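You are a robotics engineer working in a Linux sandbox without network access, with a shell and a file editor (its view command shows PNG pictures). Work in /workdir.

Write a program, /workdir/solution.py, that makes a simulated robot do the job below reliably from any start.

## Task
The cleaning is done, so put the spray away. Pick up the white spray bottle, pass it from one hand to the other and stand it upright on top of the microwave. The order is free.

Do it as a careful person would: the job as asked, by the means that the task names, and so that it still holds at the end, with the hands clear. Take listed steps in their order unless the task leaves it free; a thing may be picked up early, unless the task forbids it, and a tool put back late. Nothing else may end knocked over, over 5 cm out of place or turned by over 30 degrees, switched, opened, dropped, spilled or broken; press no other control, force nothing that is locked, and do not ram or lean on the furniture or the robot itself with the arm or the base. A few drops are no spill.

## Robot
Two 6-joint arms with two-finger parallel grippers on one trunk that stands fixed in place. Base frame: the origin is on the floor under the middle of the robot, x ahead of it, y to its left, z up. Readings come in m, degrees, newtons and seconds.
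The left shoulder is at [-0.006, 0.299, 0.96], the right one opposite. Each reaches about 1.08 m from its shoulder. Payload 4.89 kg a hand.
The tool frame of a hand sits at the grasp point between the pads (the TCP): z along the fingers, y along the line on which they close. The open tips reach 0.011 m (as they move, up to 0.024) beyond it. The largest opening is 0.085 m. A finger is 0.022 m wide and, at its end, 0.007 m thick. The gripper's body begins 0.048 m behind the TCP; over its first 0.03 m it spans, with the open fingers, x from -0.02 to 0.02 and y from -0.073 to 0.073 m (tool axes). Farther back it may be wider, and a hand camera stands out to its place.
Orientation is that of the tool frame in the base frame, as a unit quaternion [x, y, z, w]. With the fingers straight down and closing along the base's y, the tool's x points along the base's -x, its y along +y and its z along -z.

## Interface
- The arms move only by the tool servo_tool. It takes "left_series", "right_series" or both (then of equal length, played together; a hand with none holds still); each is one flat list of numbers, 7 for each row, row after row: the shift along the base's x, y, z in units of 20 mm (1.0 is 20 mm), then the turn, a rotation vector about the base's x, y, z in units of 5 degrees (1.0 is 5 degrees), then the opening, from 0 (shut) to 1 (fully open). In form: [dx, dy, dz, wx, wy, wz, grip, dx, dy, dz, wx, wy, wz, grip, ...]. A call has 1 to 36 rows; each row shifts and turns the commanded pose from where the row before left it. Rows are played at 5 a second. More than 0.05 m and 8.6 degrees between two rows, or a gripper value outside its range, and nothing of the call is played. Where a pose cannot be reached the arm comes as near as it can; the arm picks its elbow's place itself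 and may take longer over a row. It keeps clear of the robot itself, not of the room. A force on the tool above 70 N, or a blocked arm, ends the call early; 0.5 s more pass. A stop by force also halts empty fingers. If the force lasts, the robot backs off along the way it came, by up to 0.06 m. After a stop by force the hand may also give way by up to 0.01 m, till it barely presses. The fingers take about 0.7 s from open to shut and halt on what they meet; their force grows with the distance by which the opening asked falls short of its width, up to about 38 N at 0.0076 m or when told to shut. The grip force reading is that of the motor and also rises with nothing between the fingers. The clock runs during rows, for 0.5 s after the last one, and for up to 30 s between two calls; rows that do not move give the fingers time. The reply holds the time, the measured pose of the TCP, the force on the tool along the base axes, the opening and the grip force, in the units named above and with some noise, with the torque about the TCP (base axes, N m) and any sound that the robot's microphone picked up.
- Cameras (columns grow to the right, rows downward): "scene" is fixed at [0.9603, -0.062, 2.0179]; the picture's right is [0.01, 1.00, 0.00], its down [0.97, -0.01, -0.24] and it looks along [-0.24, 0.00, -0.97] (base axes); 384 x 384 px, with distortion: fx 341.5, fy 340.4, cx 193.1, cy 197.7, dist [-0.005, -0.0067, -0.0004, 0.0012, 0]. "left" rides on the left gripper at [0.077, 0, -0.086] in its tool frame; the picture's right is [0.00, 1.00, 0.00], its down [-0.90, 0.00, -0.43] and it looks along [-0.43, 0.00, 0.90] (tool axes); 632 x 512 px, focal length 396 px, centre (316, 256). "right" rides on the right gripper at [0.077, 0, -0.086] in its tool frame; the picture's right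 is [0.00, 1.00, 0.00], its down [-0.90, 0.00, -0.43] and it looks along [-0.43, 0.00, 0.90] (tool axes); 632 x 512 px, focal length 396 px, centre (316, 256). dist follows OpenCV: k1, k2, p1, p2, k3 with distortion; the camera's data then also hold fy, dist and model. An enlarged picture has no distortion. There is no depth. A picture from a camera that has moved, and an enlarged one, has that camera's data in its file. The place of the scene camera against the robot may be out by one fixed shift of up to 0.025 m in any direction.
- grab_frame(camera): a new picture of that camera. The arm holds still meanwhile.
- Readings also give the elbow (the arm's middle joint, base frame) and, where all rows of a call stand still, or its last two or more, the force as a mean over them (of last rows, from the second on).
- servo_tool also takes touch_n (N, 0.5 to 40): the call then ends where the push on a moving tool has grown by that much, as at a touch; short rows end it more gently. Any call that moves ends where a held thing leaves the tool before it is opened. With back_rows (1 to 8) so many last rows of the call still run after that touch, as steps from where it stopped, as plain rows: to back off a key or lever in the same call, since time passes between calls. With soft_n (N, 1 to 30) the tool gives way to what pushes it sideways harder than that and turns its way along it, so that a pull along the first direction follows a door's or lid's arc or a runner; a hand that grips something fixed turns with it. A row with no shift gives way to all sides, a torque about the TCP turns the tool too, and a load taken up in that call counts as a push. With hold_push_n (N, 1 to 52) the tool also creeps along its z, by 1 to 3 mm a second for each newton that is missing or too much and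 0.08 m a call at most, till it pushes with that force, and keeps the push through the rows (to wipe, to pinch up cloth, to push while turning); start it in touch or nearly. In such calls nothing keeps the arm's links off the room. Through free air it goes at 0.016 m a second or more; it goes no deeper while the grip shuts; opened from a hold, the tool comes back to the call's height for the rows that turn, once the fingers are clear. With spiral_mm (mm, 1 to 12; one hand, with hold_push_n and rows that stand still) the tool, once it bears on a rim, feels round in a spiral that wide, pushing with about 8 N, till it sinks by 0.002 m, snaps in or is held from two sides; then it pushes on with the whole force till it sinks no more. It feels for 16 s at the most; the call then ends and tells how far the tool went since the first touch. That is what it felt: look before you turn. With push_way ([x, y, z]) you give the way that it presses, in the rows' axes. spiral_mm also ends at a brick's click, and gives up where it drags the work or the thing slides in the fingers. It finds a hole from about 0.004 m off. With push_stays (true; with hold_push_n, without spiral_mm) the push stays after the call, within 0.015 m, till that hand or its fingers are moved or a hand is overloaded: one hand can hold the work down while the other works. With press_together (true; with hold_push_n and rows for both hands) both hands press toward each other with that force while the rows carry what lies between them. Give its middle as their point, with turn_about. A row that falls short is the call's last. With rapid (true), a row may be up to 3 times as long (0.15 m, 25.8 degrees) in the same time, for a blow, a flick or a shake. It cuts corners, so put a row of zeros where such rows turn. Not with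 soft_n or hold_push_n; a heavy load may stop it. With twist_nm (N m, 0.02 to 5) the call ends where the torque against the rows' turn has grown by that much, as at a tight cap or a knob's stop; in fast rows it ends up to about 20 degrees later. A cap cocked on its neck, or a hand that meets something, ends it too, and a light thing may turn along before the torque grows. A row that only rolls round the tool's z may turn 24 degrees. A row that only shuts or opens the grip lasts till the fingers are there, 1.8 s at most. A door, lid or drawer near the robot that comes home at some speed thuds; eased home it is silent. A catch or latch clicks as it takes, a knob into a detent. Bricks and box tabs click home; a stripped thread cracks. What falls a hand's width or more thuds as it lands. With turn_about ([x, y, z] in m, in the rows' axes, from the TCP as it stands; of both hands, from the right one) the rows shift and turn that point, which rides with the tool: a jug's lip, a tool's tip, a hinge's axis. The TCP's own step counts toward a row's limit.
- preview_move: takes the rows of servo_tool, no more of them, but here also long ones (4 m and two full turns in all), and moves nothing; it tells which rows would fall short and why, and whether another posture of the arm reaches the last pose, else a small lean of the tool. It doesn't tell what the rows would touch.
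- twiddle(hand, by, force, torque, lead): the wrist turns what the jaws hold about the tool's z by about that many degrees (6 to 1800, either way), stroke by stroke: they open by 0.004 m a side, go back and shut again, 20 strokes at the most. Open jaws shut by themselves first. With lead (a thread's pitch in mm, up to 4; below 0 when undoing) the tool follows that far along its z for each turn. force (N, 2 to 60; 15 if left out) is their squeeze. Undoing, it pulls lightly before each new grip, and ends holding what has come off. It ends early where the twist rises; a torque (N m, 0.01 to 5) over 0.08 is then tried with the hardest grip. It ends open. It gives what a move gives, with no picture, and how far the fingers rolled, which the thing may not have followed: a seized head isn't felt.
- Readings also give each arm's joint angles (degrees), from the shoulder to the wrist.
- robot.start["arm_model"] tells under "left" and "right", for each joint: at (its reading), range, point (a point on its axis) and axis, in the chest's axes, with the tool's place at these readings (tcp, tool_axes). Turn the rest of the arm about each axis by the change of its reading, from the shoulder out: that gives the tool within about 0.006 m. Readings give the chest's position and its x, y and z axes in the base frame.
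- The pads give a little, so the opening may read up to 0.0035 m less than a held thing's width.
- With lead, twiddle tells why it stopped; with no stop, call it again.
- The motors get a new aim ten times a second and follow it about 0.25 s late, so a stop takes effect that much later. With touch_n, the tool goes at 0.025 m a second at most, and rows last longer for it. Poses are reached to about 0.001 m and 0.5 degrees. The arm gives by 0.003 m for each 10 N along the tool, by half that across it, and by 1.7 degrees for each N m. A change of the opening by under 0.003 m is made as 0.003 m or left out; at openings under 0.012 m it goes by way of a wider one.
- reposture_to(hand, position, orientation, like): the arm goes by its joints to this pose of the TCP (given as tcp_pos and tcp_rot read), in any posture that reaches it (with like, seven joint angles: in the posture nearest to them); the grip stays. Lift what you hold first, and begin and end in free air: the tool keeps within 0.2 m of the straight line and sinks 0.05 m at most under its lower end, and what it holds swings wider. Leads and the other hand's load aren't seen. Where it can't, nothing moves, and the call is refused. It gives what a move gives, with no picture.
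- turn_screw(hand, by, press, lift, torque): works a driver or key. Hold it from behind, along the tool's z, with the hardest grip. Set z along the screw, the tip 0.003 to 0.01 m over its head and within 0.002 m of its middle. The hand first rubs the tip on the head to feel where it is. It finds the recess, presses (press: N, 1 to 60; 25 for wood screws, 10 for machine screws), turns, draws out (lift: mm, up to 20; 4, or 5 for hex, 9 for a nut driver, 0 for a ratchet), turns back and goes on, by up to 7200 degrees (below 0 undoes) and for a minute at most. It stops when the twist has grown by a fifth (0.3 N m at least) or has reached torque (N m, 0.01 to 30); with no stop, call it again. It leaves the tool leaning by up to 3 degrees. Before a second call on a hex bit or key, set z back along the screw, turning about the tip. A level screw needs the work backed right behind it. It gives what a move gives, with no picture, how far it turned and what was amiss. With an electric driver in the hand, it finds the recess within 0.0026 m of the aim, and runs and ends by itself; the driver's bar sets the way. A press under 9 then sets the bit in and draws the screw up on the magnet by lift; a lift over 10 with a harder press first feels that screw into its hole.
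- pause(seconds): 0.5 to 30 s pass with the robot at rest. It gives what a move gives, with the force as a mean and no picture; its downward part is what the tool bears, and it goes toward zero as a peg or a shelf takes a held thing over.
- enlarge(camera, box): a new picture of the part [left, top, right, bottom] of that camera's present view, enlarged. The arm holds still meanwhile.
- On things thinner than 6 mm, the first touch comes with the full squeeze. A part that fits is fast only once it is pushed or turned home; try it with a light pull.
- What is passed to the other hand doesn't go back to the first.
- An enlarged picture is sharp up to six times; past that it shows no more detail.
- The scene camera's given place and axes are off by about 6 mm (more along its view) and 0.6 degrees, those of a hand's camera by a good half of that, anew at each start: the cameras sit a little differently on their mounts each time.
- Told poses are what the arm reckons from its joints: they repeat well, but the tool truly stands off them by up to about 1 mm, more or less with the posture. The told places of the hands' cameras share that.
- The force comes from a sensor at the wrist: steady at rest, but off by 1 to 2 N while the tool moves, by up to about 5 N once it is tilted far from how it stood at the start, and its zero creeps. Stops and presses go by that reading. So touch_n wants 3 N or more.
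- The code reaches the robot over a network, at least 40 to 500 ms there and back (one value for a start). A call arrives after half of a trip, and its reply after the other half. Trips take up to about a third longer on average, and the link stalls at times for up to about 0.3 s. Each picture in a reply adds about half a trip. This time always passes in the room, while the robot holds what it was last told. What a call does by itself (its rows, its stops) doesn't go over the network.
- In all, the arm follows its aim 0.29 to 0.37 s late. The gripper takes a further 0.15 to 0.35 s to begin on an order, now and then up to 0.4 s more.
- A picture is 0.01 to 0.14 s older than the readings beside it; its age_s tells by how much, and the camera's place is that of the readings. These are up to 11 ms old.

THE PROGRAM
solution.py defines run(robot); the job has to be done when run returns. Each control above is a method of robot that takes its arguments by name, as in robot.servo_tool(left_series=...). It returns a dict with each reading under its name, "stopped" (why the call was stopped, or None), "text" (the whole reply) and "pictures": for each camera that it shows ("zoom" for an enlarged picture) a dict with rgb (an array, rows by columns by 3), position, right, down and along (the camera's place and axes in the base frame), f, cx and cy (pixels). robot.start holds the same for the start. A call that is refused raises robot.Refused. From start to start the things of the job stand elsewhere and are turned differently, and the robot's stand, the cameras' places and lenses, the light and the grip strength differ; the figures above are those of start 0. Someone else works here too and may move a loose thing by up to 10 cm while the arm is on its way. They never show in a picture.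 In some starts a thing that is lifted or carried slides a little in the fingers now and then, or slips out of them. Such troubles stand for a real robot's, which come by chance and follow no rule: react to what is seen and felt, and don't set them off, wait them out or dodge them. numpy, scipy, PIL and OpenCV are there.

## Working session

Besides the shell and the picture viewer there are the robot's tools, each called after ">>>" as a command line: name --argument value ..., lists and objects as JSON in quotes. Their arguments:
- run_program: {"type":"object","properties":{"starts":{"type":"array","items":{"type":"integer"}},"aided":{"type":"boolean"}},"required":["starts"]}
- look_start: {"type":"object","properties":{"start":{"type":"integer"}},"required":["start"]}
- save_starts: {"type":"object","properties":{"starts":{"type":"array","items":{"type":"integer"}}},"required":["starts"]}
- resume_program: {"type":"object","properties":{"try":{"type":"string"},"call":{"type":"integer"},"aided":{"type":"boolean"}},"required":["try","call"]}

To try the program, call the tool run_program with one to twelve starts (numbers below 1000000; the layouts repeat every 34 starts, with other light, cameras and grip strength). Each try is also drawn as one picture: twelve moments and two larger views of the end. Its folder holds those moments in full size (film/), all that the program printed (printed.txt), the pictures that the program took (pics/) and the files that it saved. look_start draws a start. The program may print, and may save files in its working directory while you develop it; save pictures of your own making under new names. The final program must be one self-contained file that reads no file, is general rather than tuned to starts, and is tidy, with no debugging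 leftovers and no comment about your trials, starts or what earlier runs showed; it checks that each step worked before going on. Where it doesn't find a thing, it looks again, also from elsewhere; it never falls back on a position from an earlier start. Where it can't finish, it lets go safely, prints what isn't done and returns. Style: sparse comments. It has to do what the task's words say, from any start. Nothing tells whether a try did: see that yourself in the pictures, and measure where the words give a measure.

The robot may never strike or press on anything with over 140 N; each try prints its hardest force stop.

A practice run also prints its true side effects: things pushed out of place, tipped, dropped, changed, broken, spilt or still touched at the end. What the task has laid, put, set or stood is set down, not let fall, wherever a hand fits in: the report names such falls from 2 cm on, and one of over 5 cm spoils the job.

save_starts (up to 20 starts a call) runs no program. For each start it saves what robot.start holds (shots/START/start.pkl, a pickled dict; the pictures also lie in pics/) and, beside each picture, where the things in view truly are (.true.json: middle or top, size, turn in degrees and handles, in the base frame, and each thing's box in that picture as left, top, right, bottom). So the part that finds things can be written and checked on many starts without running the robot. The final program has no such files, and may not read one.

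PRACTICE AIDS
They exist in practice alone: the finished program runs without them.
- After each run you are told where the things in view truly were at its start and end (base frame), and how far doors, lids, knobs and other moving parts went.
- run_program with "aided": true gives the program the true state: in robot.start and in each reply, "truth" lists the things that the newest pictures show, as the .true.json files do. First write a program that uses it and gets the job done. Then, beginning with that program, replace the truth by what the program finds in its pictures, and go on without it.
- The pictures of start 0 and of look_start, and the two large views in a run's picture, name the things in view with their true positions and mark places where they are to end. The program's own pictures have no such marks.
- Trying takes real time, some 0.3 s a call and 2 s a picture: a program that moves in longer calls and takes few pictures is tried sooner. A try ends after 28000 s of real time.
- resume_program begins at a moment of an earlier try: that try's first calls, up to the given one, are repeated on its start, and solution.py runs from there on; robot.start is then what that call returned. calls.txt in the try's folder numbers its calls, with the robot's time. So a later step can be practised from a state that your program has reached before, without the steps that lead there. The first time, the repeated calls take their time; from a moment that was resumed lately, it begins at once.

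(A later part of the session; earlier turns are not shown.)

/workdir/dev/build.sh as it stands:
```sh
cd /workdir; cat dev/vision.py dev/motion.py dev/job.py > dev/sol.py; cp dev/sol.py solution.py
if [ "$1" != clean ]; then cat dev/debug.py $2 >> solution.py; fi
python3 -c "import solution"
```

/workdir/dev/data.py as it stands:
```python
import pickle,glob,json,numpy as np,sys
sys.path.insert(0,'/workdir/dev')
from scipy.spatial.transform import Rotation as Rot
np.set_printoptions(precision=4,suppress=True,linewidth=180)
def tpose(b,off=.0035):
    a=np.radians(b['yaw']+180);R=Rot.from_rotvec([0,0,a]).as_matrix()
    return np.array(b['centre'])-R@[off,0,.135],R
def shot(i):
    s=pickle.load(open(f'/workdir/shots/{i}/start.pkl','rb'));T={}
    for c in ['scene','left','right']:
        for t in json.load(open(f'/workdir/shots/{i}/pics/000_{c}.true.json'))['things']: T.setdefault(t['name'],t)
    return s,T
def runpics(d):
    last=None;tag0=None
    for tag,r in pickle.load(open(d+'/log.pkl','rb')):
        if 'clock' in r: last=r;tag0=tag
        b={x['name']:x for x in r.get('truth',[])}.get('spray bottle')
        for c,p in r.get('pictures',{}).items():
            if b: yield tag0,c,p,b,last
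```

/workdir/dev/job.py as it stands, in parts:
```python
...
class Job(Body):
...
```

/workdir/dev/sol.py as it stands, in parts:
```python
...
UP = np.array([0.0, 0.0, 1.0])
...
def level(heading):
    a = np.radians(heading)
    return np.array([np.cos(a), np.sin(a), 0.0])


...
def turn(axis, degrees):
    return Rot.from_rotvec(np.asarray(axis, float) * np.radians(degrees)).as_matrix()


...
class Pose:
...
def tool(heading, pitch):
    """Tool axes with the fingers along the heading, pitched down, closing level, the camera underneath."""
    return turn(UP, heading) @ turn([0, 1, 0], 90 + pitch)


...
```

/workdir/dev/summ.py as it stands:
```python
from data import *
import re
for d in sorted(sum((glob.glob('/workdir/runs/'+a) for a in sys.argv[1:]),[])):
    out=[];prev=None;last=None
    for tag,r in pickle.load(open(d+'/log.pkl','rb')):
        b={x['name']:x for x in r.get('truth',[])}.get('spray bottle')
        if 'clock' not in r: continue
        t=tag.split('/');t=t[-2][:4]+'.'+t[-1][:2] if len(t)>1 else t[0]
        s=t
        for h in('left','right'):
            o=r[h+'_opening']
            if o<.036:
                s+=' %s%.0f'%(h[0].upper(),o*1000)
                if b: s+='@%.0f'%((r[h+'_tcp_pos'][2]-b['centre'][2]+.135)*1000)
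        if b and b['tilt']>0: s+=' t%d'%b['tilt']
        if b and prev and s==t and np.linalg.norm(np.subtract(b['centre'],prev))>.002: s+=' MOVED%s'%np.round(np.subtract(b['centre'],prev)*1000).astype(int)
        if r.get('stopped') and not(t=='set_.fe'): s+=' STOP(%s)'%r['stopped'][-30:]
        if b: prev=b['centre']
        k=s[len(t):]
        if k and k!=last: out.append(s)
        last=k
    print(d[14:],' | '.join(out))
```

>>> run_program --starts '[200,201,202,203,204,205,206,207,208,209,210,211]'

```text
start 200: the program ran to its end; ended at 89 s after 41 calls; force stops 0; side effects: none; picture: runs/012_start200/film.png
truly, at the start (base frame, m): spray bottle middle [0.72, 0.281, 0.895], turned -62.0 degrees; microwave top top [0.85, -0.185, 1.03], turned -135.0 degrees
truly, at the end (base frame, m): spray bottle middle [0.823, -0.189, 1.165], turned -165.0 degrees; microwave top top [0.85, -0.185, 1.03], turned -135.0 degrees; spray bottle trigger middle [0.858, -0.18, 1.255], turned to -0.0 degrees (shut 0.0, open 20.0); microwave power dial middle [0.581, -0.162, 0.954], turned to 180.0 degrees (shut 0.0, open 180.0); microwave timer dial middle [0.581, -0.162, 0.857], turned to 0.0 degrees (shut 0.0, open 300.0); microwave door middle [0.763, -0.019, 0.901], turned to 0.0 degrees (shut 0.0, open 100.0)
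truly, parts that move: microwave power dial turns from 0 (shut) to 180 (open) degrees: 180 at the start, 180 to 180 on the way, 180 at the end; microwave door turns from 0 (shut) to 100 (open) degrees: 0 at the start, 0 to 0 on the way, 0 at the end; lunch box lid turns from 0 (shut) to 105 (open) degrees: -0 at the start, -0 to -0 on the way, -0 at the end; microwave timer dial turns from 0 (shut) to 300 (open) degrees: 0 at the start, 0 to 0 on the way, 0 at the end; spray bottle trigger turns from 0 (shut) to 20 (open) degrees: -0 at the start, -0 to -0 on the way, -0 at the end
The bottle slid in the fingers; taking a new grip.
Done: the bottle was passed between the hands and stands on the microwave.

start 201: the program ran to its end; ended at 58 s after 26 calls; force stops 0; side effects: none; picture: runs/012_start201/film.png
truly, at the start (base frame, m): spray bottle middle [0.684, 0.231, 0.895], turned -86.0 degrees; microwave top top [0.85, -0.185, 1.03], turned -135.0 degrees
truly, at the end (base frame, m): spray bottle middle [0.862, -0.196, 1.165], turned -161.0 degrees; microwave top top [0.85, -0.185, 1.03], turned -135.0 degrees; spray bottle trigger middle [0.896, -0.183, 1.255], turned to -0.0 degrees (shut 0.0, open 20.0); microwave power dial middle [0.581, -0.162, 0.954], turned to 180.0 degrees (shut 0.0, open 180.0); microwave timer dial middle [0.581, -0.162, 0.857], turned to 0.0 degrees (shut 0.0, open 300.0); microwave door middle [0.763, -0.019, 0.901], turned to 0.0 degrees (shut 0.0, open 100.0)
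truly, parts that move: microwave door turns from 0 (shut) to 100 (open) degrees: 0 at the start, 0 to 0 on the way, 0 at the end; microwave power dial turns from 0 (shut) to 180 (open) degrees: 180 at the start, 180 to 180 on the way, 180 at the end; lunch box lid turns from 0 (shut) to 105 (open) degrees: -0 at the start, -0 to -0 on the way, -0 at the end; microwave timer dial turns from 0 (shut) to 300 (open) degrees: 0 at the start, 0 to 0 on the way, 0 at the end; spray bottle trigger turns from 0 (shut) to 20 (open) degrees: -0 at the start, -0 to -0 on the way, -0 at the end
Done: the bottle was passed between the hands and stands on the microwave.

start 202: the program ran to its end; ended at 58 s after 26 calls; force stops 0; side effects: none; picture: runs/012_start202/film.png
truly, at the start (base frame, m): spray bottle middle [0.774, 0.056, 0.895], turned -64.0 degrees; microwave top top [0.85, -0.256, 1.03], turned -135.0 degrees
truly, at the end (base frame, m): spray bottle middle [0.86, -0.241, 1.165], turned -160.0 degrees; microwave top top [0.85, -0.256, 1.03], turned -135.0 degrees; spray bottle trigger middle [0.894, -0.228, 1.255], turned to -0.0 degrees (shut 0.0, open 20.0); microwave power dial middle [0.581, -0.232, 0.954], turned to 180.0 degrees (shut 0.0, open 180.0); microwave timer dial middle [0.581, -0.232, 0.857], turned to 0.0 degrees (shut 0.0, open 300.0); microwave door middle [0.763, -0.089, 0.901], turned to 0.0 degrees (shut 0.0, open 100.0)
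truly, parts that move: spray bottle trigger turns from 0 (shut) to 20 (open) degrees: -0 at the start, -0 to -0 on the way, -0 at the end; microwave door turns from 0 (shut) to 100 (open) degrees: 0 at the start, 0 to 0 on the way, 0 at the end; microwave power dial turns from 0 (shut) to 180 (open) degrees: 180 at the start, 180 to 180 on the way, 180 at the end; lunch box lid turns from 0 (shut) to 105 (open) degrees: -0 at the start, -0 to -0 on the way, -0 at the end; microwave turntable turns from 0 (shut) to 90 (open) degrees: 0 at the start, 0 to 0 on the way, 0 at the end; microwave timer dial turns from 0 (shut) to 300 (open) degrees: 0 at the start, 0 to 0 on the way, 0 at the end
Done: the bottle was passed between the hands and stands on the microwave.

start 203: the program ran to its end; ended at 65 s after 26 calls; force stops 0; side effects: none; picture: runs/012_start203/film.png
truly, at the start (base frame, m): spray bottle middle [0.733, 0.15, 0.895], turned -60.0 degrees; microwave top top [0.815, -0.221, 1.03], turned -135.0 degrees; microwave power dial middle [0.546, -0.197, 0.954], turned to 180.0 degrees (shut 0.0, open 180.0)
truly, at the end (base frame, m): spray bottle middle [0.808, -0.212, 1.165], turned -160.0 degrees; microwave top top [0.815, -0.221, 1.03], turned -135.0 degrees; spray bottle trigger middle [0.843, -0.2, 1.255], turned to -0.0 degrees (shut 0.0, open 20.0); microwave power dial middle [0.546, -0.197, 0.954], turned to 180.0 degrees (shut 0.0, open 180.0); microwave timer dial middle [0.546, -0.197, 0.857], turned to 0.0 degrees (shut 0.0, open 300.0); microwave door middle [0.728, -0.054, 0.901], turned to 0.0 degrees (shut 0.0, open 100.0)
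truly, parts that move: microwave power dial turns from 0 (shut) to 180 (open) degrees: 180 at the start, 180 to 180 on the way, 180 at the end; spray bottle trigger turns from 0 (shut) to 20 (open) degrees: -0 at the start, -0 to -0 on the way, -0 at the end; microwave door turns from 0 (shut) to 100 (open) degrees: 0 at the start, 0 to 0 on the way, 0 at the end; lunch box lid turns from 0 (shut) to 105 (open) degrees: -0 at the start, -0 to -0 on the way, -0 at the end; microwave turntable turns from 0 (shut) to 90 (open) degrees: 0 at the start, 0 to 0 on the way, 0 at the end; microwave timer dial turns from 0 (shut) to 300 (open) degrees: 0 at the start, 0 to 0 on the way, 0 at the end
Done: the bottle was passed between the hands and stands on the microwave.

start 204: the program ran to its end; ended at 56 s after 26 calls; force stops 0; side effects: none; picture: runs/012_start204/film.png
truly, at the start (base frame, m): spray bottle middle [0.642, 0.141, 0.895], turned -96.0 degrees; microwave top top [0.886, -0.221, 1.03], turned -135.0 degrees; spray bottle trigger middle [0.646, 0.178, 0.985], turned to -0.0 degrees (shut 0.0, open 20.0)
truly, at the end (base frame, m): spray bottle middle [0.892, -0.22, 1.165], turned -164.0 degrees; microwave top top [0.886, -0.221, 1.03], turned -135.0 degrees; spray bottle trigger middle [0.927, -0.209, 1.255], turned to -0.0 degrees (shut 0.0, open 20.0); microwave power dial middle [0.617, -0.197, 0.954], turned to 180.0 degrees (shut 0.0, open 180.0); microwave timer dial middle [0.617, -0.197, 0.857], turned to 0.0 degrees (shut 0.0, open 300.0); microwave door middle [0.798, -0.054, 0.901], turned to 0.0 degrees (shut 0.0, open 100.0)
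truly, parts that move: spray bottle trigger turns from 0 (shut) to 20 (open) degrees: -0 at the start, -0 to -0 on the way, -0 at the end; microwave door turns from 0 (shut) to 100 (open) degrees: 0 at the start, 0 to 0 on the way, 0 at the end; microwave power dial turns from 0 (shut) to 180 (open) degrees: 180 at the start, 180 to 180 on the way, 180 at the end; lunch box lid turns from 0 (shut) to 105 (open) degrees: -0 at the start, -0 to -0 on the way, -0 at the end; microwave timer dial turns from 0 (shut) to 300 (open) degrees: 0 at the start, 0 to 0 on the way, 0 at the end
Done: the bottle was passed between the hands and stands on the microwave.

start 205: the program ran to its end; ended at 59 s after 26 calls; force stops 0; side effects: none; picture: runs/012_start205/film.png
truly, at the start (base frame, m): spray bottle middle [0.701, 0.29, 0.895], turned 125.0 degrees; microwave top top [0.85, -0.185, 1.03], turned -135.0 degrees; microwave power dial middle [0.581, -0.162, 0.954], turned to 180.0 degrees (shut 0.0, open 180.0)
truly, at the end (base frame, m): spray bottle middle [0.874, -0.186, 1.165], turned -160.0 degrees; microwave top top [0.85, -0.185, 1.03], turned -135.0 degrees; spray bottle trigger middle [0.908, -0.174, 1.255], turned to -0.0 degrees (shut 0.0, open 20.0); microwave power dial middle [0.581, -0.162, 0.954], turned to 180.0 degrees (shut 0.0, open 180.0); microwave timer dial middle [0.581, -0.162, 0.857], turned to 0.0 degrees (shut 0.0, open 300.0); microwave door middle [0.763, -0.019, 0.901], turned to 0.0 degrees (shut 0.0, open 100.0)
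truly, parts that move: microwave power dial turns from 0 (shut) to 180 (open) degrees: 180 at the start, 180 to 180 on the way, 180 at the end; spray bottle trigger turns from 0 (shut) to 20 (open) degrees: -0 at the start, -0 to -0 on the way, -0 at the end; microwave door turns from 0 (shut) to 100 (open) degrees: 0 at the start, 0 to 0 on the way, 0 at the end; lunch box lid turns from 0 (shut) to 105 (open) degrees: -0 at the start, -0 to -0 on the way, -0 at the end; microwave timer dial turns from 0 (shut) to 300 (open) degrees: 0 at the start, 0 to 0 on the way, 0 at the end
Done: the bottle was passed between the hands and stands on the microwave.

start 206: the program ran to its end; ended at 58 s after 26 calls; force stops 0; side effects: none; picture: runs/012_start206/film.png
truly, at the start (base frame, m): spray bottle middle [0.719, 0.141, 0.895], turned -166.0 degrees; microwave top top [0.85, -0.256, 1.03], turned -135.0 degrees; microwave power dial middle [0.581, -0.233, 0.954], turned to 180.0 degrees (shut 0.0, open 180.0)
truly, at the end (base frame, m): spray bottle middle [0.866, -0.239, 1.165], turned -160.0 degrees; microwave top top [0.85, -0.256, 1.03], turned -135.0 degrees; spray bottle trigger middle [0.901, -0.226, 1.255], turned to -0.0 degrees (shut 0.0, open 20.0); microwave power dial middle [0.581, -0.233, 0.954], turned to 180.0 degrees (shut 0.0, open 180.0); microwave timer dial middle [0.581, -0.233, 0.857], turned to 0.0 degrees (shut 0.0, open 300.0); microwave door middle [0.763, -0.09, 0.901], turned to 0.0 degrees (shut 0.0, open 100.0)
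truly, parts that move: microwave power dial turns from 0 (shut) to 180 (open) degrees: 180 at the start, 180 to 180 on the way, 180 at the end; spray bottle trigger turns from 0 (shut) to 20 (open) degrees: -0 at the start, -0 to -0 on the way, -0 at the end; microwave door turns from 0 (shut) to 100 (open) degrees: 0 at the start, 0 to 0 on the way, 0 at the end; lunch box lid turns from 0 (shut) to 105 (open) degrees: -0 at the start, -0 to -0 on the way, -0 at the end; microwave timer dial turns from 0 (shut) to 300 (open) degrees: 0 at the start, 0 to 0 on the way, 0 at the end; microwave turntable turns from 0 (shut) to 90 (open) degrees: 0 at the start, 0 to 0 on the way, 0 at the end
Done: the bottle was passed between the hands and stands on the microwave.

start 207: the program ran to its end; ended at 59 s after 26 calls; force stops 0; side effects: none; picture: runs/012_start207/film.png
truly, at the start (base frame, m): spray bottle middle [0.706, 0.233, 0.895], turned -32.0 degrees; microwave top top [0.886, -0.221, 1.03], turned -135.0 degrees; microwave power dial middle [0.617, -0.197, 0.954], turned to 180.0 degrees (shut 0.0, open 180.0)
truly, at the end (base frame, m): spray bottle middle [0.902, -0.235, 1.165], turned -160.0 degrees; microwave top top [0.886, -0.221, 1.03], turned -135.0 degrees; spray bottle trigger middle [0.936, -0.223, 1.255], turned to -0.0 degrees (shut 0.0, open 20.0); microwave power dial middle [0.617, -0.197, 0.954], turned to 180.0 degrees (shut 0.0, open 180.0); microwave timer dial middle [0.617, -0.197, 0.857], turned to 0.0 degrees (shut 0.0, open 300.0); microwave door middle [0.798, -0.054, 0.901], turned to 0.0 degrees (shut 0.0, open 100.0)
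truly, parts that move: microwave power dial turns from 0 (shut) to 180 (open) degrees: 180 at the start, 180 to 180 on the way, 180 at the end; microwave door turns from 0 (shut) to 100 (open) degrees: 0 at the start, 0 to 0 on the way, 0 at the end; lunch box lid turns from 0 (shut) to 105 (open) degrees: -0 at the start, -0 to -0 on the way, -0 at the end; microwave turntable turns from 0 (shut) to 90 (open) degrees: 0 at the start, 0 to 0 on the way, 0 at the end; spray bottle trigger turns from 0 (shut) to 20 (open) degrees: -0 at the start, -0 to -0 on the way, -0 at the end; microwave timer dial turns from 0 (shut) to 300 (open) degrees: 0 at the start, 0 to 0 on the way, 0 at the end
Done: the bottle was passed between the hands and stands on the microwave.

start 208: the program ran to its end; ended at 65 s after 26 calls; force stops 0; side effects: none; picture: runs/012_start208/film.png
truly, at the start (base frame, m): spray bottle middle [0.777, 0.159, 0.895], turned 66.0 degrees; microwave top top [0.85, -0.185, 1.03], turned -135.0 degrees; microwave power dial middle [0.581, -0.162, 0.954], turned to 180.0 degrees (shut 0.0, open 180.0)
truly, at the end (base frame, m): spray bottle middle [0.865, -0.173, 1.165], turned -160.0 degrees; microwave top top [0.85, -0.185, 1.03], turned -135.0 degrees; spray bottle trigger middle [0.899, -0.16, 1.255], turned to -0.0 degrees (shut 0.0, open 20.0); microwave power dial middle [0.581, -0.162, 0.954], turned to 180.0 degrees (shut 0.0, open 180.0); microwave timer dial middle [0.581, -0.162, 0.857], turned to 0.0 degrees (shut 0.0, open 300.0); microwave door middle [0.763, -0.019, 0.901], turned to 0.0 degrees (shut 0.0, open 100.0)
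truly, parts that move: microwave power dial turns from 0 (shut) to 180 (open) degrees: 180 at the start, 180 to 180 on the way, 180 at the end; spray bottle trigger turns from 0 (shut) to 20 (open) degrees: -0 at the start, -0 to -0 on the way, -0 at the end; microwave door turns from 0 (shut) to 100 (open) degrees: 0 at the start, 0 to 0 on the way, 0 at the end; lunch box lid turns from 0 (shut) to 105 (open) degrees: -0 at the start, -0 to -0 on the way, -0 at the end; microwave timer dial turns from 0 (shut) to 300 (open) degrees: 0 at the start, 0 to 0 on the way, 0 at the end
Done: the bottle was passed between the hands and stands on the microwave.

start 209: the program ran to its end; ended at 59 s after 26 calls; force stops 0; side effects: none; picture: runs/012_start209/film.png
truly, at the start (base frame, m): spray bottle middle [0.464, 0.148, 0.895], turned 47.0 degrees; microwave top top [0.815, -0.221, 1.03], turned -135.0 degrees; spray bottle trigger middle [0.439, 0.121, 0.985], turned to -0.0 degrees (shut 0.0, open 20.0); microwave power dial middle [0.546, -0.197, 0.954], turned to 180.0 degrees (shut 0.0, open 180.0)
truly, at the end (base frame, m): spray bottle middle [0.815, -0.232, 1.165], turned -159.0 degrees; microwave top top [0.815, -0.221, 1.03], turned -135.0 degrees; spray bottle trigger middle [0.849, -0.218, 1.255], turned to -0.0 degrees (shut 0.0, open 20.0); microwave power dial middle [0.546, -0.197, 0.954], turned to 180.0 degrees (shut 0.0, open 180.0); microwave timer dial middle [0.546, -0.197, 0.857], turned to 0.0 degrees (shut 0.0, open 300.0); microwave door middle [0.728, -0.054, 0.901], turned to 0.0 degrees (shut 0.0, open 100.0)
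truly, parts that move: spray bottle trigger turns from 0 (shut) to 20 (open) degrees: -0 at the start, -0 to -0 on the way, -0 at the end; microwave power dial turns from 0 (shut) to 180 (open) degrees: 180 at the start, 180 to 180 on the way, 180 at the end; microwave door turns from 0 (shut) to 100 (open) degrees: 0 at the start, 0 to 0 on the way, 0 at the end; microwave timer dial turns from 0 (shut) to 300 (open) degrees: 0 at the start, 0 to 0 on the way, 0 at the end
Done: the bottle was passed between the hands and stands on the microwave.

start 210: the program ran to its end; ended at 65 s after 26 calls; force stops 0; side effects: none; picture: runs/012_start210/film.png
truly, at the start (base frame, m): spray bottle middle [0.834, 0.275, 0.895], turned -124.0 degrees; microwave top top [0.815, -0.221, 1.03], turned -135.0 degrees; microwave power dial middle [0.546, -0.197, 0.954], turned to 180.0 degrees (shut 0.0, open 180.0); microwave timer dial middle [0.546, -0.197, 0.857], turned to 0.0 degrees (shut 0.0, open 300.0)
truly, at the end (base frame, m): spray bottle middle [0.826, -0.216, 1.165], turned -164.0 degrees; microwave top top [0.815, -0.221, 1.03], turned -135.0 degrees; spray bottle trigger middle [0.861, -0.206, 1.255], turned to -0.0 degrees (shut 0.0, open 20.0); microwave power dial middle [0.546, -0.197, 0.954], turned to 180.0 degrees (shut 0.0, open 180.0); microwave timer dial middle [0.546, -0.197, 0.857], turned to 0.0 degrees (shut 0.0, open 300.0); microwave door middle [0.728, -0.054, 0.901], turned to 0.0 degrees (shut 0.0, open 100.0)
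truly, parts that move: microwave power dial turns from 0 (shut) to 180 (open) degrees: 180 at the start, 180 to 180 on the way, 180 at the end; microwave timer dial turns from 0 (shut) to 300 (open) degrees: 0 at the start, 0 to 0 on the way, 0 at the end; spray bottle trigger turns from 0 (shut) to 20 (open) degrees: -0 at the start, -0 to -0 on the way, -0 at the end; lunch box lid turns from 0 (shut) to 105 (open) degrees: -0 at the start, -0 to -0 on the way, -0 at the end; microwave door turns from 0 (shut) to 100 (open) degrees: 0 at the start, 0 to 0 on the way, 0 at the end
Done: the bottle was passed between the hands and stands on the microwave.

start 211: the program ran to its end; ended at 68 s after 26 calls; force stops 0; side effects: none; picture: runs/012_start211/film.png
truly, at the start (base frame, m): spray bottle middle [0.664, 0.12, 0.895], turned 37.0 degrees; microwave top top [0.815, -0.221, 1.03], turned -135.0 degrees; microwave power dial middle [0.546, -0.197, 0.954], turned to 180.0 degrees (shut 0.0, open 180.0); spray bottle trigger middle [0.635, 0.099, 0.985], turned to -0.0 degrees (shut 0.0, open 20.0)
truly, at the end (base frame, m): spray bottle middle [0.814, -0.229, 1.165], turned -160.0 degrees; microwave top top [0.815, -0.221, 1.03], turned -135.0 degrees; spray bottle trigger middle [0.848, -0.216, 1.255], turned to -0.0 degrees (shut 0.0, open 20.0); microwave power dial middle [0.546, -0.197, 0.954], turned to 180.0 degrees (shut 0.0, open 180.0); microwave timer dial middle [0.546, -0.197, 0.857], turned to 0.0 degrees (shut 0.0, open 300.0); microwave door middle [0.728, -0.054, 0.901], turned to 0.0 degrees (shut 0.0, open 100.0)
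truly, parts that move: microwave power dial turns from 0 (shut) to 180 (open) degrees: 180 at the start, 180 to 180 on the way, 180 at the end; spray bottle trigger turns from 0 (shut) to 20 (open) degrees: -0 at the start, -0 to -0 on the way, -0 at the end; microwave door turns from 0 (shut) to 100 (open) degrees: 0 at the start, 0 to 0 on the way, 0 at the end; lunch box lid turns from 0 (shut) to 105 (open) degrees: -0 at the start, -0 to -0 on the way, -0 at the end; microwave timer dial turns from 0 (shut) to 300 (open) degrees: 0 at the start, 0 to 0 on the way, 0 at the end; microwave turntable turns from 0 (shut) to 90 (open) degrees: 0 at the start, 0 to 0 on the way, 0 at the end
Done: the bottle was passed between the hands and stands on the microwave.
```

```bash
cd /workdir; python3 - <<'E'
import sys;sys.path.insert(0,'dev')
from data import *
P=[shot(i)[1]['spray bottle']['centre'][:2] for i in range(34)]
open('dev/inj_head.py','w').write('''
_P = np.array(%r)
def _layout(robot):
    b = {t['name']: t for t in robot.start['truth']}['spray bottle']
    return int(np.argmin(np.linalg.norm(_P - b['centre'][:2], axis=1)))
'''%P)
E
cat > dev/inj1.py <<'E'
_sight, _grasp, _run2 = Job.sight, Job.head_grasp, run
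def run(robot):
    k = _layout(robot); n = [0]
    def off(p, d, a, yaw): return Pose(p.origin + d * level(a), turn(UP, yaw) @ p.axes, p.score)
    plan = {0: (0, .1, 0, 40), 1: (0, .1, 180, -30), 2: (1, .1, 90, 20), 3: (1, .1, 200, 0), 7: (1, .09, 30, 0),
            8: (2, .028, 136 + 90, 0), 9: (2, .06, -82, 0)}.get(k)
    lean = {10: (30, 0), 11: (-30, 0), 13: (30, 180), 16: (-30, 180)}.get(k)
    def sight(self, camera, guess):
        p = _sight(self, camera, guess); n[0] += 1
        if plan and n[0] == plan[0]:
            p = off(p, *plan[1:]); guess.origin = p.origin; guess.axes = p.axes
        return p
    def grasp(self):
        if plan and plan[0] == 0 and n[0] == 0: self.bottle = off(self.bottle, *plan[1:])
        if lean: return turn(level(self.bottle.heading + 90), lean[0]) @ tool(self.bottle.heading + lean[1], 90)
        return _grasp(self)
    Job.sight, Job.head_grasp = sight, grasp
    _run2(robot)
E
cat dev/inj_head.py dev/inj1.py > /tmp/inj.py; sh dev/build.sh debug /tmp/inj.py
```

```text
(no output)
```

>>> run_program --starts '[0,1,2,3,7,8,9,10,11,13,16]' --aided true

```text
start 0: the program ran to its end; ended at 71 s after 28 calls; force stops 0; side effects: none; picture: runs/013_start0/film.png
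truly, at the start (base frame, m): spray bottle middle [0.642, 0.141, 0.895], turned -96.0 degrees; microwave top top [0.886, -0.221, 1.03], turned -135.0 degrees; microwave power dial middle [0.617, -0.197, 0.954], turned to 180.0 degrees (shut 0.0, open 180.0); spray bottle trigger middle [0.646, 0.178, 0.985], turned to -0.0 degrees (shut 0.0, open 20.0)
truly, at the end (base frame, m): spray bottle middle [0.882, -0.21, 1.165], turned -162.0 degrees; microwave top top [0.886, -0.221, 1.03], turned -135.0 degrees; spray bottle trigger middle [0.917, -0.199, 1.255], turned to -0.0 degrees (shut 0.0, open 20.0); microwave power dial middle [0.617, -0.197, 0.954], turned to 180.0 degrees (shut 0.0, open 180.0); microwave timer dial middle [0.617, -0.197, 0.857], turned to 0.0 degrees (shut 0.0, open 300.0); microwave door middle [0.798, -0.054, 0.901], turned to 0.0 degrees (shut 0.0, open 100.0)
truly, parts that move: microwave power dial turns from 0 (shut) to 180 (open) degrees: 180 at the start, 180 to 180 on the way, 180 at the end; spray bottle trigger turns from 0 (shut) to 20 (open) degrees: -0 at the start, -0 to -0 on the way, -0 at the end; microwave door turns from 0 (shut) to 100 (open) degrees: 0 at the start, 0 to 0 on the way, 0 at the end; lunch box lid turns from 0 (shut) to 105 (open) degrees: -0 at the start, -0 to -0 on the way, -0 at the end; microwave timer dial turns from 0 (shut) to 300 (open) degrees: 0 at the start, 0 to 0 on the way, 0 at the end; microwave turntable turns from 0 (shut) to 90 (open) degrees: 0 at the start, 0 to 0 on the way, 0 at the end
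Done: the bottle was passed between the hands and stands on the microwave.

start 1: the program ran to its end; ended at 67 s after 28 calls; force stops 0; side effects: none; picture: runs/013_start1/film.png
truly, at the start (base frame, m): spray bottle middle [0.701, 0.289, 0.895], turned 125.0 degrees; microwave top top [0.85, -0.186, 1.03], turned -135.0 degrees; microwave power dial middle [0.581, -0.162, 0.954], turned to 180.0 degrees (shut 0.0, open 180.0)
truly, at the end (base frame, m): spray bottle middle [0.833, -0.185, 1.165], turned -159.0 degrees; microwave top top [0.85, -0.186, 1.03], turned -135.0 degrees; spray bottle trigger middle [0.867, -0.171, 1.255], turned to -0.0 degrees (shut 0.0, open 20.0); microwave power dial middle [0.581, -0.162, 0.954], turned to 180.0 degrees (shut 0.0, open 180.0); microwave timer dial middle [0.581, -0.162, 0.857], turned to 0.0 degrees (shut 0.0, open 300.0); microwave door middle [0.763, -0.019, 0.901], turned to 0.0 degrees (shut 0.0, open 100.0)
truly, parts that move: microwave power dial turns from 0 (shut) to 180 (open) degrees: 180 at the start, 180 to 180 on the way, 180 at the end; spray bottle trigger turns from 0 (shut) to 20 (open) degrees: -0 at the start, -0 to -0 on the way, -0 at the end; microwave door turns from 0 (shut) to 100 (open) degrees: 0 at the start, 0 to 0 on the way, 0 at the end; lunch box lid turns from 0 (shut) to 105 (open) degrees: -0 at the start, -0 to -0 on the way, -0 at the end; microwave timer dial turns from 0 (shut) to 300 (open) degrees: 0 at the start, 0 to 0 on the way, 0 at the end
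Done: the bottle was passed between the hands and stands on the microwave.

start 2: the program ran to its end; ended at 62 s after 30 calls; force stops 0; side effects: none; picture: runs/013_start2/film.png
truly, at the start (base frame, m): spray bottle middle [0.719, 0.142, 0.895], turned -166.0 degrees; microwave top top [0.85, -0.256, 1.03], turned -135.0 degrees; microwave power dial middle [0.581, -0.232, 0.954], turned to 180.0 degrees (shut 0.0, open 180.0)
truly, at the end (base frame, m): spray bottle middle [0.849, -0.245, 1.165], turned -158.0 degrees; microwave top top [0.85, -0.256, 1.03], turned -135.0 degrees; spray bottle trigger middle [0.883, -0.231, 1.255], turned to -0.0 degrees (shut 0.0, open 20.0); microwave power dial middle [0.581, -0.232, 0.954], turned to 180.0 degrees (shut 0.0, open 180.0); microwave timer dial middle [0.581, -0.232, 0.857], turned to 0.0 degrees (shut 0.0, open 300.0); microwave door middle [0.763, -0.089, 0.901], turned to 0.0 degrees (shut 0.0, open 100.0)
truly, parts that move: microwave power dial turns from 0 (shut) to 180 (open) degrees: 180 at the start, 180 to 180 on the way, 180 at the end; spray bottle trigger turns from 0 (shut) to 20 (open) degrees: -0 at the start, -0 to -0 on the way, -0 at the end; microwave door turns from 0 (shut) to 100 (open) degrees: 0 at the start, 0 to 0 on the way, 0 at the end; lunch box lid turns from 0 (shut) to 105 (open) degrees: -0 at the start, -0 to -0 on the way, -0 at the end; microwave timer dial turns from 0 (shut) to 300 (open) degrees: 0 at the start, 0 to 0 on the way, 0 at the end; microwave turntable turns from 0 (shut) to 90 (open) degrees: 0 at the start, 0 to 0 on the way, 0 at the end
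Done: the bottle was passed between the hands and stands on the microwave.

start 3: the program ran to its end; ended at 80 s after 33 calls; force stops 0; side effects: none; picture: runs/013_start3/film.png
truly, at the start (base frame, m): spray bottle middle [0.706, 0.233, 0.895], turned -32.0 degrees; microwave top top [0.886, -0.221, 1.03], turned -135.0 degrees; microwave power dial middle [0.617, -0.197, 0.954], turned to 180.0 degrees (shut 0.0, open 180.0)
truly, at the end (base frame, m): spray bottle middle [0.869, -0.197, 1.165], turned -160.0 degrees; microwave top top [0.886, -0.221, 1.03], turned -135.0 degrees; spray bottle trigger middle [0.903, -0.185, 1.255], turned to -0.0 degrees (shut 0.0, open 20.0); microwave power dial middle [0.617, -0.197, 0.954], turned to 180.0 degrees (shut 0.0, open 180.0); microwave timer dial middle [0.617, -0.197, 0.857], turned to 0.0 degrees (shut 0.0, open 300.0); microwave door middle [0.798, -0.054, 0.901], turned to 0.0 degrees (shut 0.0, open 100.0)
truly, parts that move: microwave power dial turns from 0 (shut) to 180 (open) degrees: 180 at the start, 180 to 180 on the way, 180 at the end; microwave door turns from 0 (shut) to 100 (open) degrees: 0 at the start, 0 to 0 on the way, 0 at the end; lunch box lid turns from 0 (shut) to 105 (open) degrees: -0 at the start, -0 to -0 on the way, -0 at the end; spray bottle trigger turns from 0 (shut) to 20 (open) degrees: -0 at the start, -0 to -0 on the way, -0 at the end; microwave turntable turns from 0 (shut) to 90 (open) degrees: 0 at the start, 0 to 0 on the way, 0 at the end; microwave timer dial turns from 0 (shut) to 300 (open) degrees: 0 at the start, 0 to 0 on the way, 0 at the end
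Done: the bottle was passed between the hands and stands on the microwave.

start 7: the program ran to its end; ended at 99 s after 43 calls; force stops 0; side effects: none; picture: runs/013_start7/film.png
truly, at the start (base frame, m): spray bottle middle [0.664, 0.12, 0.895], turned 37.0 degrees; microwave top top [0.815, -0.221, 1.03], turned -135.0 degrees; spray bottle trigger middle [0.635, 0.098, 0.985], turned to -0.0 degrees (shut 0.0, open 20.0)
truly, at the end (base frame, m): spray bottle middle [0.831, -0.185, 1.165], turned -161.0 degrees; spray bottle trigger middle [0.865, -0.173, 1.255], turned to -0.0 degrees (shut 0.0, open 20.0); microwave power dial middle [0.546, -0.197, 0.954], turned to 180.0 degrees (shut 0.0, open 180.0); microwave timer dial middle [0.546, -0.197, 0.857], turned to 0.0 degrees (shut 0.0, open 300.0); microwave door middle [0.728, -0.054, 0.901], turned to 0.0 degrees (shut 0.0, open 100.0)
truly, parts that move: spray bottle trigger turns from 0 (shut) to 20 (open) degrees: -0 at the start, -0 to -0 on the way, -0 at the end; microwave door turns from 0 (shut) to 100 (open) degrees: 0 at the start, 0 to 0 on the way, 0 at the end; microwave power dial turns from 0 (shut) to 180 (open) degrees: 180 at the start, 180 to 180 on the way, 180 at the end; lunch box lid turns from 0 (shut) to 105 (open) degrees: -0 at the start, -0 to -0 on the way, -0 at the end; microwave turntable turns from 0 (shut) to 90 (open) degrees: 0 at the start, 0 to 0 on the way, 0 at the end; microwave timer dial turns from 0 (shut) to 300 (open) degrees: 0 at the start, 0 to 0 on the way, 0 at the end
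The bottle slipped out; looking for it again.
Done: the bottle was passed between the hands and stands on the microwave.

start 8: the program ran to its end; ended at 110 s after 60 calls; force stops 0; side effects: none; picture: runs/013_start8/film.png
truly, at the start (base frame, m): spray bottle middle [0.635, 0.247, 0.895], turned 136.0 degrees; microwave top top [0.85, -0.186, 1.03], turned -135.0 degrees; microwave power dial middle [0.581, -0.162, 0.954], turned to 180.0 degrees (shut 0.0, open 180.0); spray bottle trigger middle [0.662, 0.222, 0.985], turned to -0.0 degrees (shut 0.0, open 20.0)
truly, at the end (base frame, m): spray bottle middle [0.842, -0.198, 1.165], turned -160.0 degrees; microwave top top [0.85, -0.186, 1.03], turned -135.0 degrees; spray bottle trigger middle [0.877, -0.186, 1.255], turned to -0.0 degrees (shut 0.0, open 20.0); microwave power dial middle [0.581, -0.162, 0.954], turned to 180.0 degrees (shut 0.0, open 180.0); microwave timer dial middle [0.581, -0.162, 0.857], turned to 0.0 degrees (shut 0.0, open 300.0); microwave door middle [0.763, -0.019, 0.901], turned to 0.0 degrees (shut 0.0, open 100.0)
truly, parts that move: microwave power dial turns from 0 (shut) to 180 (open) degrees: 180 at the start, 180 to 180 on the way, 180 at the end; spray bottle trigger turns from 0 (shut) to 20 (open) degrees: -0 at the start, -0 to -0 on the way, -0 at the end; microwave door turns from 0 (shut) to 100 (open) degrees: 0 at the start, 0 to 0 on the way, 0 at the end; lunch box lid turns from 0 (shut) to 105 (open) degrees: -0 at the start, -0 to -0 on the way, -0 at the end; microwave timer dial turns from 0 (shut) to 300 (open) degrees: 0 at the start, 0 to 0 on the way, 0 at the end; microwave turntable turns from 0 (shut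) to 90 (open) degrees: 0 at the start, 0 to 0 on the way, 0 at the end
The bottle slipped out; looking for it again.
The bottle slid in the fingers; taking a new grip.
Done: the bottle was passed between the hands and stands on the microwave.

start 9: the program ran to its end; ended at 75 s after 36 calls; force stops 0; side effects: none; picture: runs/013_start9/film.png
truly, at the start (base frame, m): spray bottle middle [0.548, 0.199, 0.895], turned -82.0 degrees; microwave top top [0.815, -0.221, 1.03], turned -135.0 degrees; spray bottle trigger middle [0.543, 0.235, 0.985], turned to -0.0 degrees (shut 0.0, open 20.0); microwave power dial middle [0.546, -0.197, 0.954], turned to 180.0 degrees (shut 0.0, open 180.0)
truly, at the end (base frame, m): spray bottle middle [0.814, -0.21, 1.165], turned -158.0 degrees; microwave top top [0.815, -0.221, 1.03], turned -135.0 degrees; spray bottle trigger middle [0.848, -0.196, 1.255], turned to -0.0 degrees (shut 0.0, open 20.0); microwave power dial middle [0.546, -0.197, 0.954], turned to 180.0 degrees (shut 0.0, open 180.0); microwave timer dial middle [0.546, -0.197, 0.857], turned to 0.0 degrees (shut 0.0, open 300.0); microwave door middle [0.728, -0.054, 0.901], turned to 0.0 degrees (shut 0.0, open 100.0)
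truly, parts that move: spray bottle trigger turns from 0 (shut) to 20 (open) degrees: -0 at the start, -0 to -0 on the way, -0 at the end; microwave power dial turns from 0 (shut) to 180 (open) degrees: 180 at the start, 180 to 180 on the way, 180 at the end; microwave door turns from 0 (shut) to 100 (open) degrees: 0 at the start, 0 to 0 on the way, 0 at the end; lunch box lid turns from 0 (shut) to 105 (open) degrees: -0 at the start, -0 to -0 on the way, -0 at the end; microwave timer dial turns from 0 (shut) to 300 (open) degrees: 0 at the start, 0 to 0 on the way, 0 at the end
Done: the bottle was passed between the hands and stands on the microwave.

start 10: the program ran to its end; ended at 59 s after 26 calls; force stops 0; side effects: none; picture: runs/013_start10/film.png
truly, at the start (base frame, m): spray bottle middle [0.714, 0.283, 0.895], turned -67.0 degrees; microwave top top [0.85, -0.185, 1.03], turned -135.0 degrees; microwave power dial middle [0.581, -0.162, 0.954], turned to 180.0 degrees (shut 0.0, open 180.0)
truly, at the end (base frame, m): spray bottle middle [0.872, -0.174, 1.165], turned -160.0 degrees; microwave top top [0.85, -0.185, 1.03], turned -135.0 degrees; spray bottle trigger middle [0.906, -0.162, 1.255], turned to -0.0 degrees (shut 0.0, open 20.0); microwave power dial middle [0.581, -0.162, 0.954], turned to 180.0 degrees (shut 0.0, open 180.0); microwave timer dial middle [0.581, -0.162, 0.857], turned to 0.0 degrees (shut 0.0, open 300.0); microwave door middle [0.763, -0.019, 0.901], turned to 0.0 degrees (shut 0.0, open 100.0)
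truly, parts that move: microwave power dial turns from 0 (shut) to 180 (open) degrees: 180 at the start, 180 to 180 on the way, 180 at the end; lunch box lid turns from 0 (shut) to 105 (open) degrees: -0 at the start, -0 to -0 on the way, -0 at the end; microwave door turns from 0 (shut) to 100 (open) degrees: 0 at the start, 0 to 0 on the way, 0 at the end; microwave timer dial turns from 0 (shut) to 300 (open) degrees: 0 at the start, 0 to 0 on the way, 0 at the end; microwave turntable turns from 0 (shut) to 90 (open) degrees: 0 at the start, 0 to 0 on the way, 0 at the end; spray bottle trigger turns from 0 (shut) to 20 (open) degrees: -0 at the start, -0 to -0 on the way, -0 at the end
Done: the bottle was passed between the hands and stands on the microwave.

start 11: the program ran to its end; ended at 55 s after 26 calls; force stops 0; side effects: none; picture: runs/013_start11/film.png
truly, at the start (base frame, m): spray bottle middle [0.735, 0.1, 0.895], turned -113.0 degrees; microwave top top [0.815, -0.221, 1.03], turned -135.0 degrees; microwave power dial middle [0.546, -0.197, 0.954], turned to 180.0 degrees (shut 0.0, open 180.0); microwave timer dial middle [0.546, -0.197, 0.857], turned to 0.0 degrees (shut 0.0, open 300.0)
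truly, at the end (base frame, m): spray bottle middle [0.796, -0.207, 1.165], turned -160.0 degrees; spray bottle trigger middle [0.83, -0.195, 1.255], turned to -0.0 degrees (shut 0.0, open 20.0); microwave power dial middle [0.546, -0.197, 0.954], turned to 180.0 degrees (shut 0.0, open 180.0); microwave timer dial middle [0.546, -0.197, 0.857], turned to 0.0 degrees (shut 0.0, open 300.0); microwave door middle [0.728, -0.054, 0.901], turned to 0.0 degrees (shut 0.0, open 100.0)
truly, parts that move: microwave power dial turns from 0 (shut) to 180 (open) degrees: 180 at the start, 180 to 180 on the way, 180 at the end; microwave timer dial turns from 0 (shut) to 300 (open) degrees: 0 at the start, 0 to 0 on the way, 0 at the end; spray bottle trigger turns from 0 (shut) to 20 (open) degrees: -0 at the start, -0 to -0 on the way, -0 at the end; microwave door turns from 0 (shut) to 100 (open) degrees: 0 at the start, 0 to 0 on the way, 0 at the end; lunch box lid turns from 0 (shut) to 105 (open) degrees: -0 at the start, -0 to -0 on the way, -0 at the end
Done: the bottle was passed between the hands and stands on the microwave.

start 13: the program ran to its end; ended at 153 s after 58 calls; force stops 0; side effects: none; picture: runs/013_start13/film.png
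truly, at the start (base frame, m): spray bottle middle [0.711, 0.353, 0.895], turned 25.0 degrees; microwave top top [0.85, -0.186, 1.03], turned -135.0 degrees; microwave power dial middle [0.581, -0.162, 0.954], turned to 180.0 degrees (shut 0.0, open 180.0)
truly, at the end (base frame, m): spray bottle middle [0.711, 0.353, 0.895], turned 25.0 degrees; microwave top top [0.85, -0.186, 1.03], turned -135.0 degrees; microwave power dial middle [0.581, -0.162, 0.954], turned to 180.0 degrees (shut 0.0, open 180.0)
truly, parts that move: microwave power dial turns from 0 (shut) to 180 (open) degrees: 180 at the start, 180 to 180 on the way, 180 at the end; spray bottle trigger turns from 0 (shut) to 20 (open) degrees: -0 at the start, -0 to -0 on the way, -0 at the end; lunch box lid turns from 0 (shut) to 105 (open) degrees: -0 at the start, -0 to -0 on the way, -0 at the end
Not done: pick up the bottle, pass it to the other hand and stand it on the microwave (the hand gets no sound hold of the bottle).

start 16: the program ran to its end; ended at 63 s after 26 calls; force stops 0; side effects: none; picture: runs/013_start16/film.png
truly, at the start (base frame, m): spray bottle middle [0.587, 0.236, 0.895], turned 14.0 degrees; microwave top top [0.815, -0.221, 1.03], turned -135.0 degrees; spray bottle trigger middle [0.551, 0.227, 0.985], turned to -0.0 degrees (shut 0.0, open 20.0); microwave power dial middle [0.546, -0.197, 0.954], turned to 180.0 degrees (shut 0.0, open 180.0)
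truly, at the end (base frame, m): spray bottle middle [0.832, -0.221, 1.165], turned -160.0 degrees; microwave top top [0.815, -0.221, 1.03], turned -135.0 degrees; spray bottle trigger middle [0.866, -0.208, 1.255], turned to -0.0 degrees (shut 0.0, open 20.0); microwave power dial middle [0.546, -0.197, 0.954], turned to 180.0 degrees (shut 0.0, open 180.0); microwave timer dial middle [0.546, -0.197, 0.857], turned to 0.0 degrees (shut 0.0, open 300.0); microwave door middle [0.728, -0.054, 0.901], turned to 0.0 degrees (shut 0.0, open 100.0)
truly, parts that move: spray bottle trigger turns from 0 (shut) to 20 (open) degrees: -0 at the start, -0 to -0 on the way, -0 at the end; microwave power dial turns from 0 (shut) to 180 (open) degrees: 180 at the start, 180 to 180 on the way, 180 at the end; lunch box lid turns from 0 (shut) to 105 (open) degrees: -0 at the start, -0 to -0 on the way, -0 at the end; microwave door turns from 0 (shut) to 100 (open) degrees: 0 at the start, 0 to 0 on the way, 0 at the end; microwave timer dial turns from 0 (shut) to 300 (open) degrees: 0 at the start, 0 to 0 on the way, 0 at the end; microwave turntable turns from 0 (shut) to 90 (open) degrees: 0 at the start, 0 to 0 on the way, 0 at the end
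Done: the bottle was passed between the hands and stands on the microwave.
```

```bash
cd /workdir; python3 dev/summ.py '013*t[3789]' '013*t1[0136]' | sed 's/STOP([^)]*)/STOP/g; s/ | / /g'; python3 - <<'E'
import sys
def show(d,n):
    print(d);cur=[];out=[]
    for l in open('/workdir/runs/'+d+'/trace.txt'):
        if l.startswith('    fit'): cur.append(l.strip())
        elif not l.startswith('    '):
            if cur: out.append('   '+max(cur));cur=[]
            out.append(l.split(', [')[0].strip()[:110])
    print('\n'.join(out[:n]))
show('013_start13',20);show('013_start7',22);show('013_start3',18)
E
```

```text
013_start10 pick.fi L24@253 pick.mo L24@254 t1 hand.fi L24@254 R30@195 t1 hand.fi R30@195 t1 lowe.fe R30@195 STOP
013_start11 pick.fi L24@253 t1 pick.mo L24@254 t1 pick.mo L24@253 t1 hand.fi L24@253 R30@190 t1 hand.fi R30@189 t1 lowe.fe R30@190 t1 STOP rele.fi MOVED[0 2 0]
013_start13 
013_start16 pick.fi L24@253 t1 pick.mo L24@253 pick.mo L24@253 t1 hand.mo L24@252 t1 hand.fi L24@252 R31@187 t1 hand.fi R31@188 t1 lowe.fe R31@188 t1 STOP rele.fi MOVED[ 1 -2  0]
013_start3 pick.fi L24@253 hand.fi L24@253 R31@187 hand.fi R31@187 set_.mo R31@188 lowe.fe R31@187 STOP
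013_start7 pick.fi L24@253 pick.mo L0@311 t1 STOP pick.fi L24@253 hand.mo L24@260 hand.mo L24@259 hand.fi L24@259 R31@188 hand.fi R31@189 set_.mo R30@197 lowe.fe R30@197 STOP
013_start8 pick.fe STOP pick.fi L24@253 pick.mo L0@312 STOP pick.fi L24@253 pick.mo L24@280 put_.mo L24@279 t1 lowe.fe L24@280 t1 STOP rele.fi L34@280 pick.fi L24@253 pick.mo L24@254 t1 hand.mo L24@253 hand.fi L24@253 R30@190 hand.fi R30@190 lowe.fe R30@190 STOP
013_start9 pick.fi L24@252 pick.mo L24@252 t1 pick.mo L24@253 t1 hand.mo L24@253 t2 hand.fi L24@253 R31@186 t2 hand.fi R31@187 t2 lowe.fe R31@186 t1 STOP rele.fi MOVED[-3 -2 -1]
013_start13
   fit 0.69 [0.7157 0.3754 0.7601] h-154.2 t0.0
pick/move 9.6  ([0.7157, 0.3755, 1.1633]
pick/sight/sight/look {'camera': 'left'}
   fit 0.23 [0.7292 0.3883 0.7602] h-148.4 t0.0
pick/rise/move 13.1  ([0.7157, 0.3755, 1.2129]
locate_bottle/move 16.0  ([0.3999, 0.2801, 1.3007]
locate_bottle/look {'camera': 'scene'}
   fit 0.71 [0.716  0.3756 0.7601] h-154.9 t0.0
pick/move 22.7  ([0.7161, 0.3755, 1.1623]
pick/sight/sight/look {'camera': 'left'}
   fit 0.15 [0.742  0.3549 0.7601] h2.2 t0.0
pick/rise/move 25.8  ([0.716, 0.3757, 1.2126]
locate_bottle/move 28.8  ([0.3997, 0.2796, 1.2999]
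locate_bottle/look {'camera': 'scene'}
   fit 0.69 [0.716  0.3756 0.7601] h-154.2 t0.0
pick/move 35.6  ([0.7168, 0.3759, 1.1635]
pick/sight/sight/look {'camera': 'left'}
   fit 0.18 [0.7569 0.3612 0.7601] h-171.9 t0.0
pick/rise/move 38.7  ([0.7163, 0.3758, 1.2136]
locate_bottle/move 41.7  ([0.4002, 0.2802, 1.2998]
013_start7
   fit 0.72 [0.6746 0.1554 0.7599] h-145.4 t0.0
pick/move 8.9  ([0.6746, 0.1551, 1.1629]
pick/sight/sight/look {'camera': 'left'}
   fit 0.91 [0.6649 0.1204 0.7577] h-143.6 t0.0
pick/move 13.1  ([0.743, 0.1657, 1.0783]
pick/sight/sight/look {'camera': 'left'}
   fit 0.24 [0.7236 0.1025 0.7599] h-133.4 t0.0
pick/rise/move 16.9  ([0.7429, 0.1657, 1.1285]
locate_bottle/move 20.4  ([0.4, 0.279, 1.2995]
locate_bottle/look {'camera': 'scene'}
   fit 0.74 [0.6745 0.1552 0.76  ] h-144.9 t0.0
pick/move 27.2  ([0.6747, 0.155, 1.1626]
pick/sight/sight/look {'camera': 'left'}
   fit 0.91 [0.6649 0.1203 0.758 ] h-143.6 t0.0
pick/move 30.9  ([0.665, 0.1206, 1.0785]
pick/sight/sight/look {'camera': 'left'}
   fit 0.92 [0.6656 0.1207 0.7572] h-144.2 t0.0
pick/move 33.0  ([0.6658, 0.121, 1.0631]
pick/feel 36.5  ([0.6654, 0.1198, 1.0125]
pick/look {'camera': 'left'}
   fit 0.83 [0.6656 0.1218 0.7566] h-141.9 t0.0
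pick/fingers 39.2  ([0.6653, 0.1199, 1.0126]
013_start3
   fit 0.70 [0.6957 0.2448 0.7601] h149.9 t0.0
pick/move 9.4  ([0.6956, 0.2444, 1.1633]
pick/sight/sight/look {'camera': 'left'}
   fit 0.93 [0.7063 0.233  0.7602] h148.4 t0.1
pick/move 13.5  ([0.6121, 0.1987, 1.0776]
pick/sight/sight/look {'camera': 'left'}
   fit 0.57 [0.7062 0.2321 0.7596] h146.3 t0.1
pick/rise/move 17.2  ([0.6122, 0.1989, 1.1278]
locate_bottle/move 20.1  ([0.4001, 0.2799, 1.2997]
locate_bottle/look {'camera': 'scene'}
   fit 0.70 [0.696  0.2445 0.7601] h149.5 t0.0
pick/move 26.6  ([0.6955, 0.2447, 1.1639]
pick/sight/sight/look {'camera': 'left'}
   fit 0.92 [0.7059 0.233  0.7604] h148.3 t0.1
pick/move 30.2  ([0.7056, 0.2335, 1.0774]
pick/sight/sight/look {'camera': 'left'}
   fit 0.91 [0.7073 0.2329 0.7592] h148.5 t0.0
pick/move 32.1  ([0.7078, 0.2328, 1.064]
```

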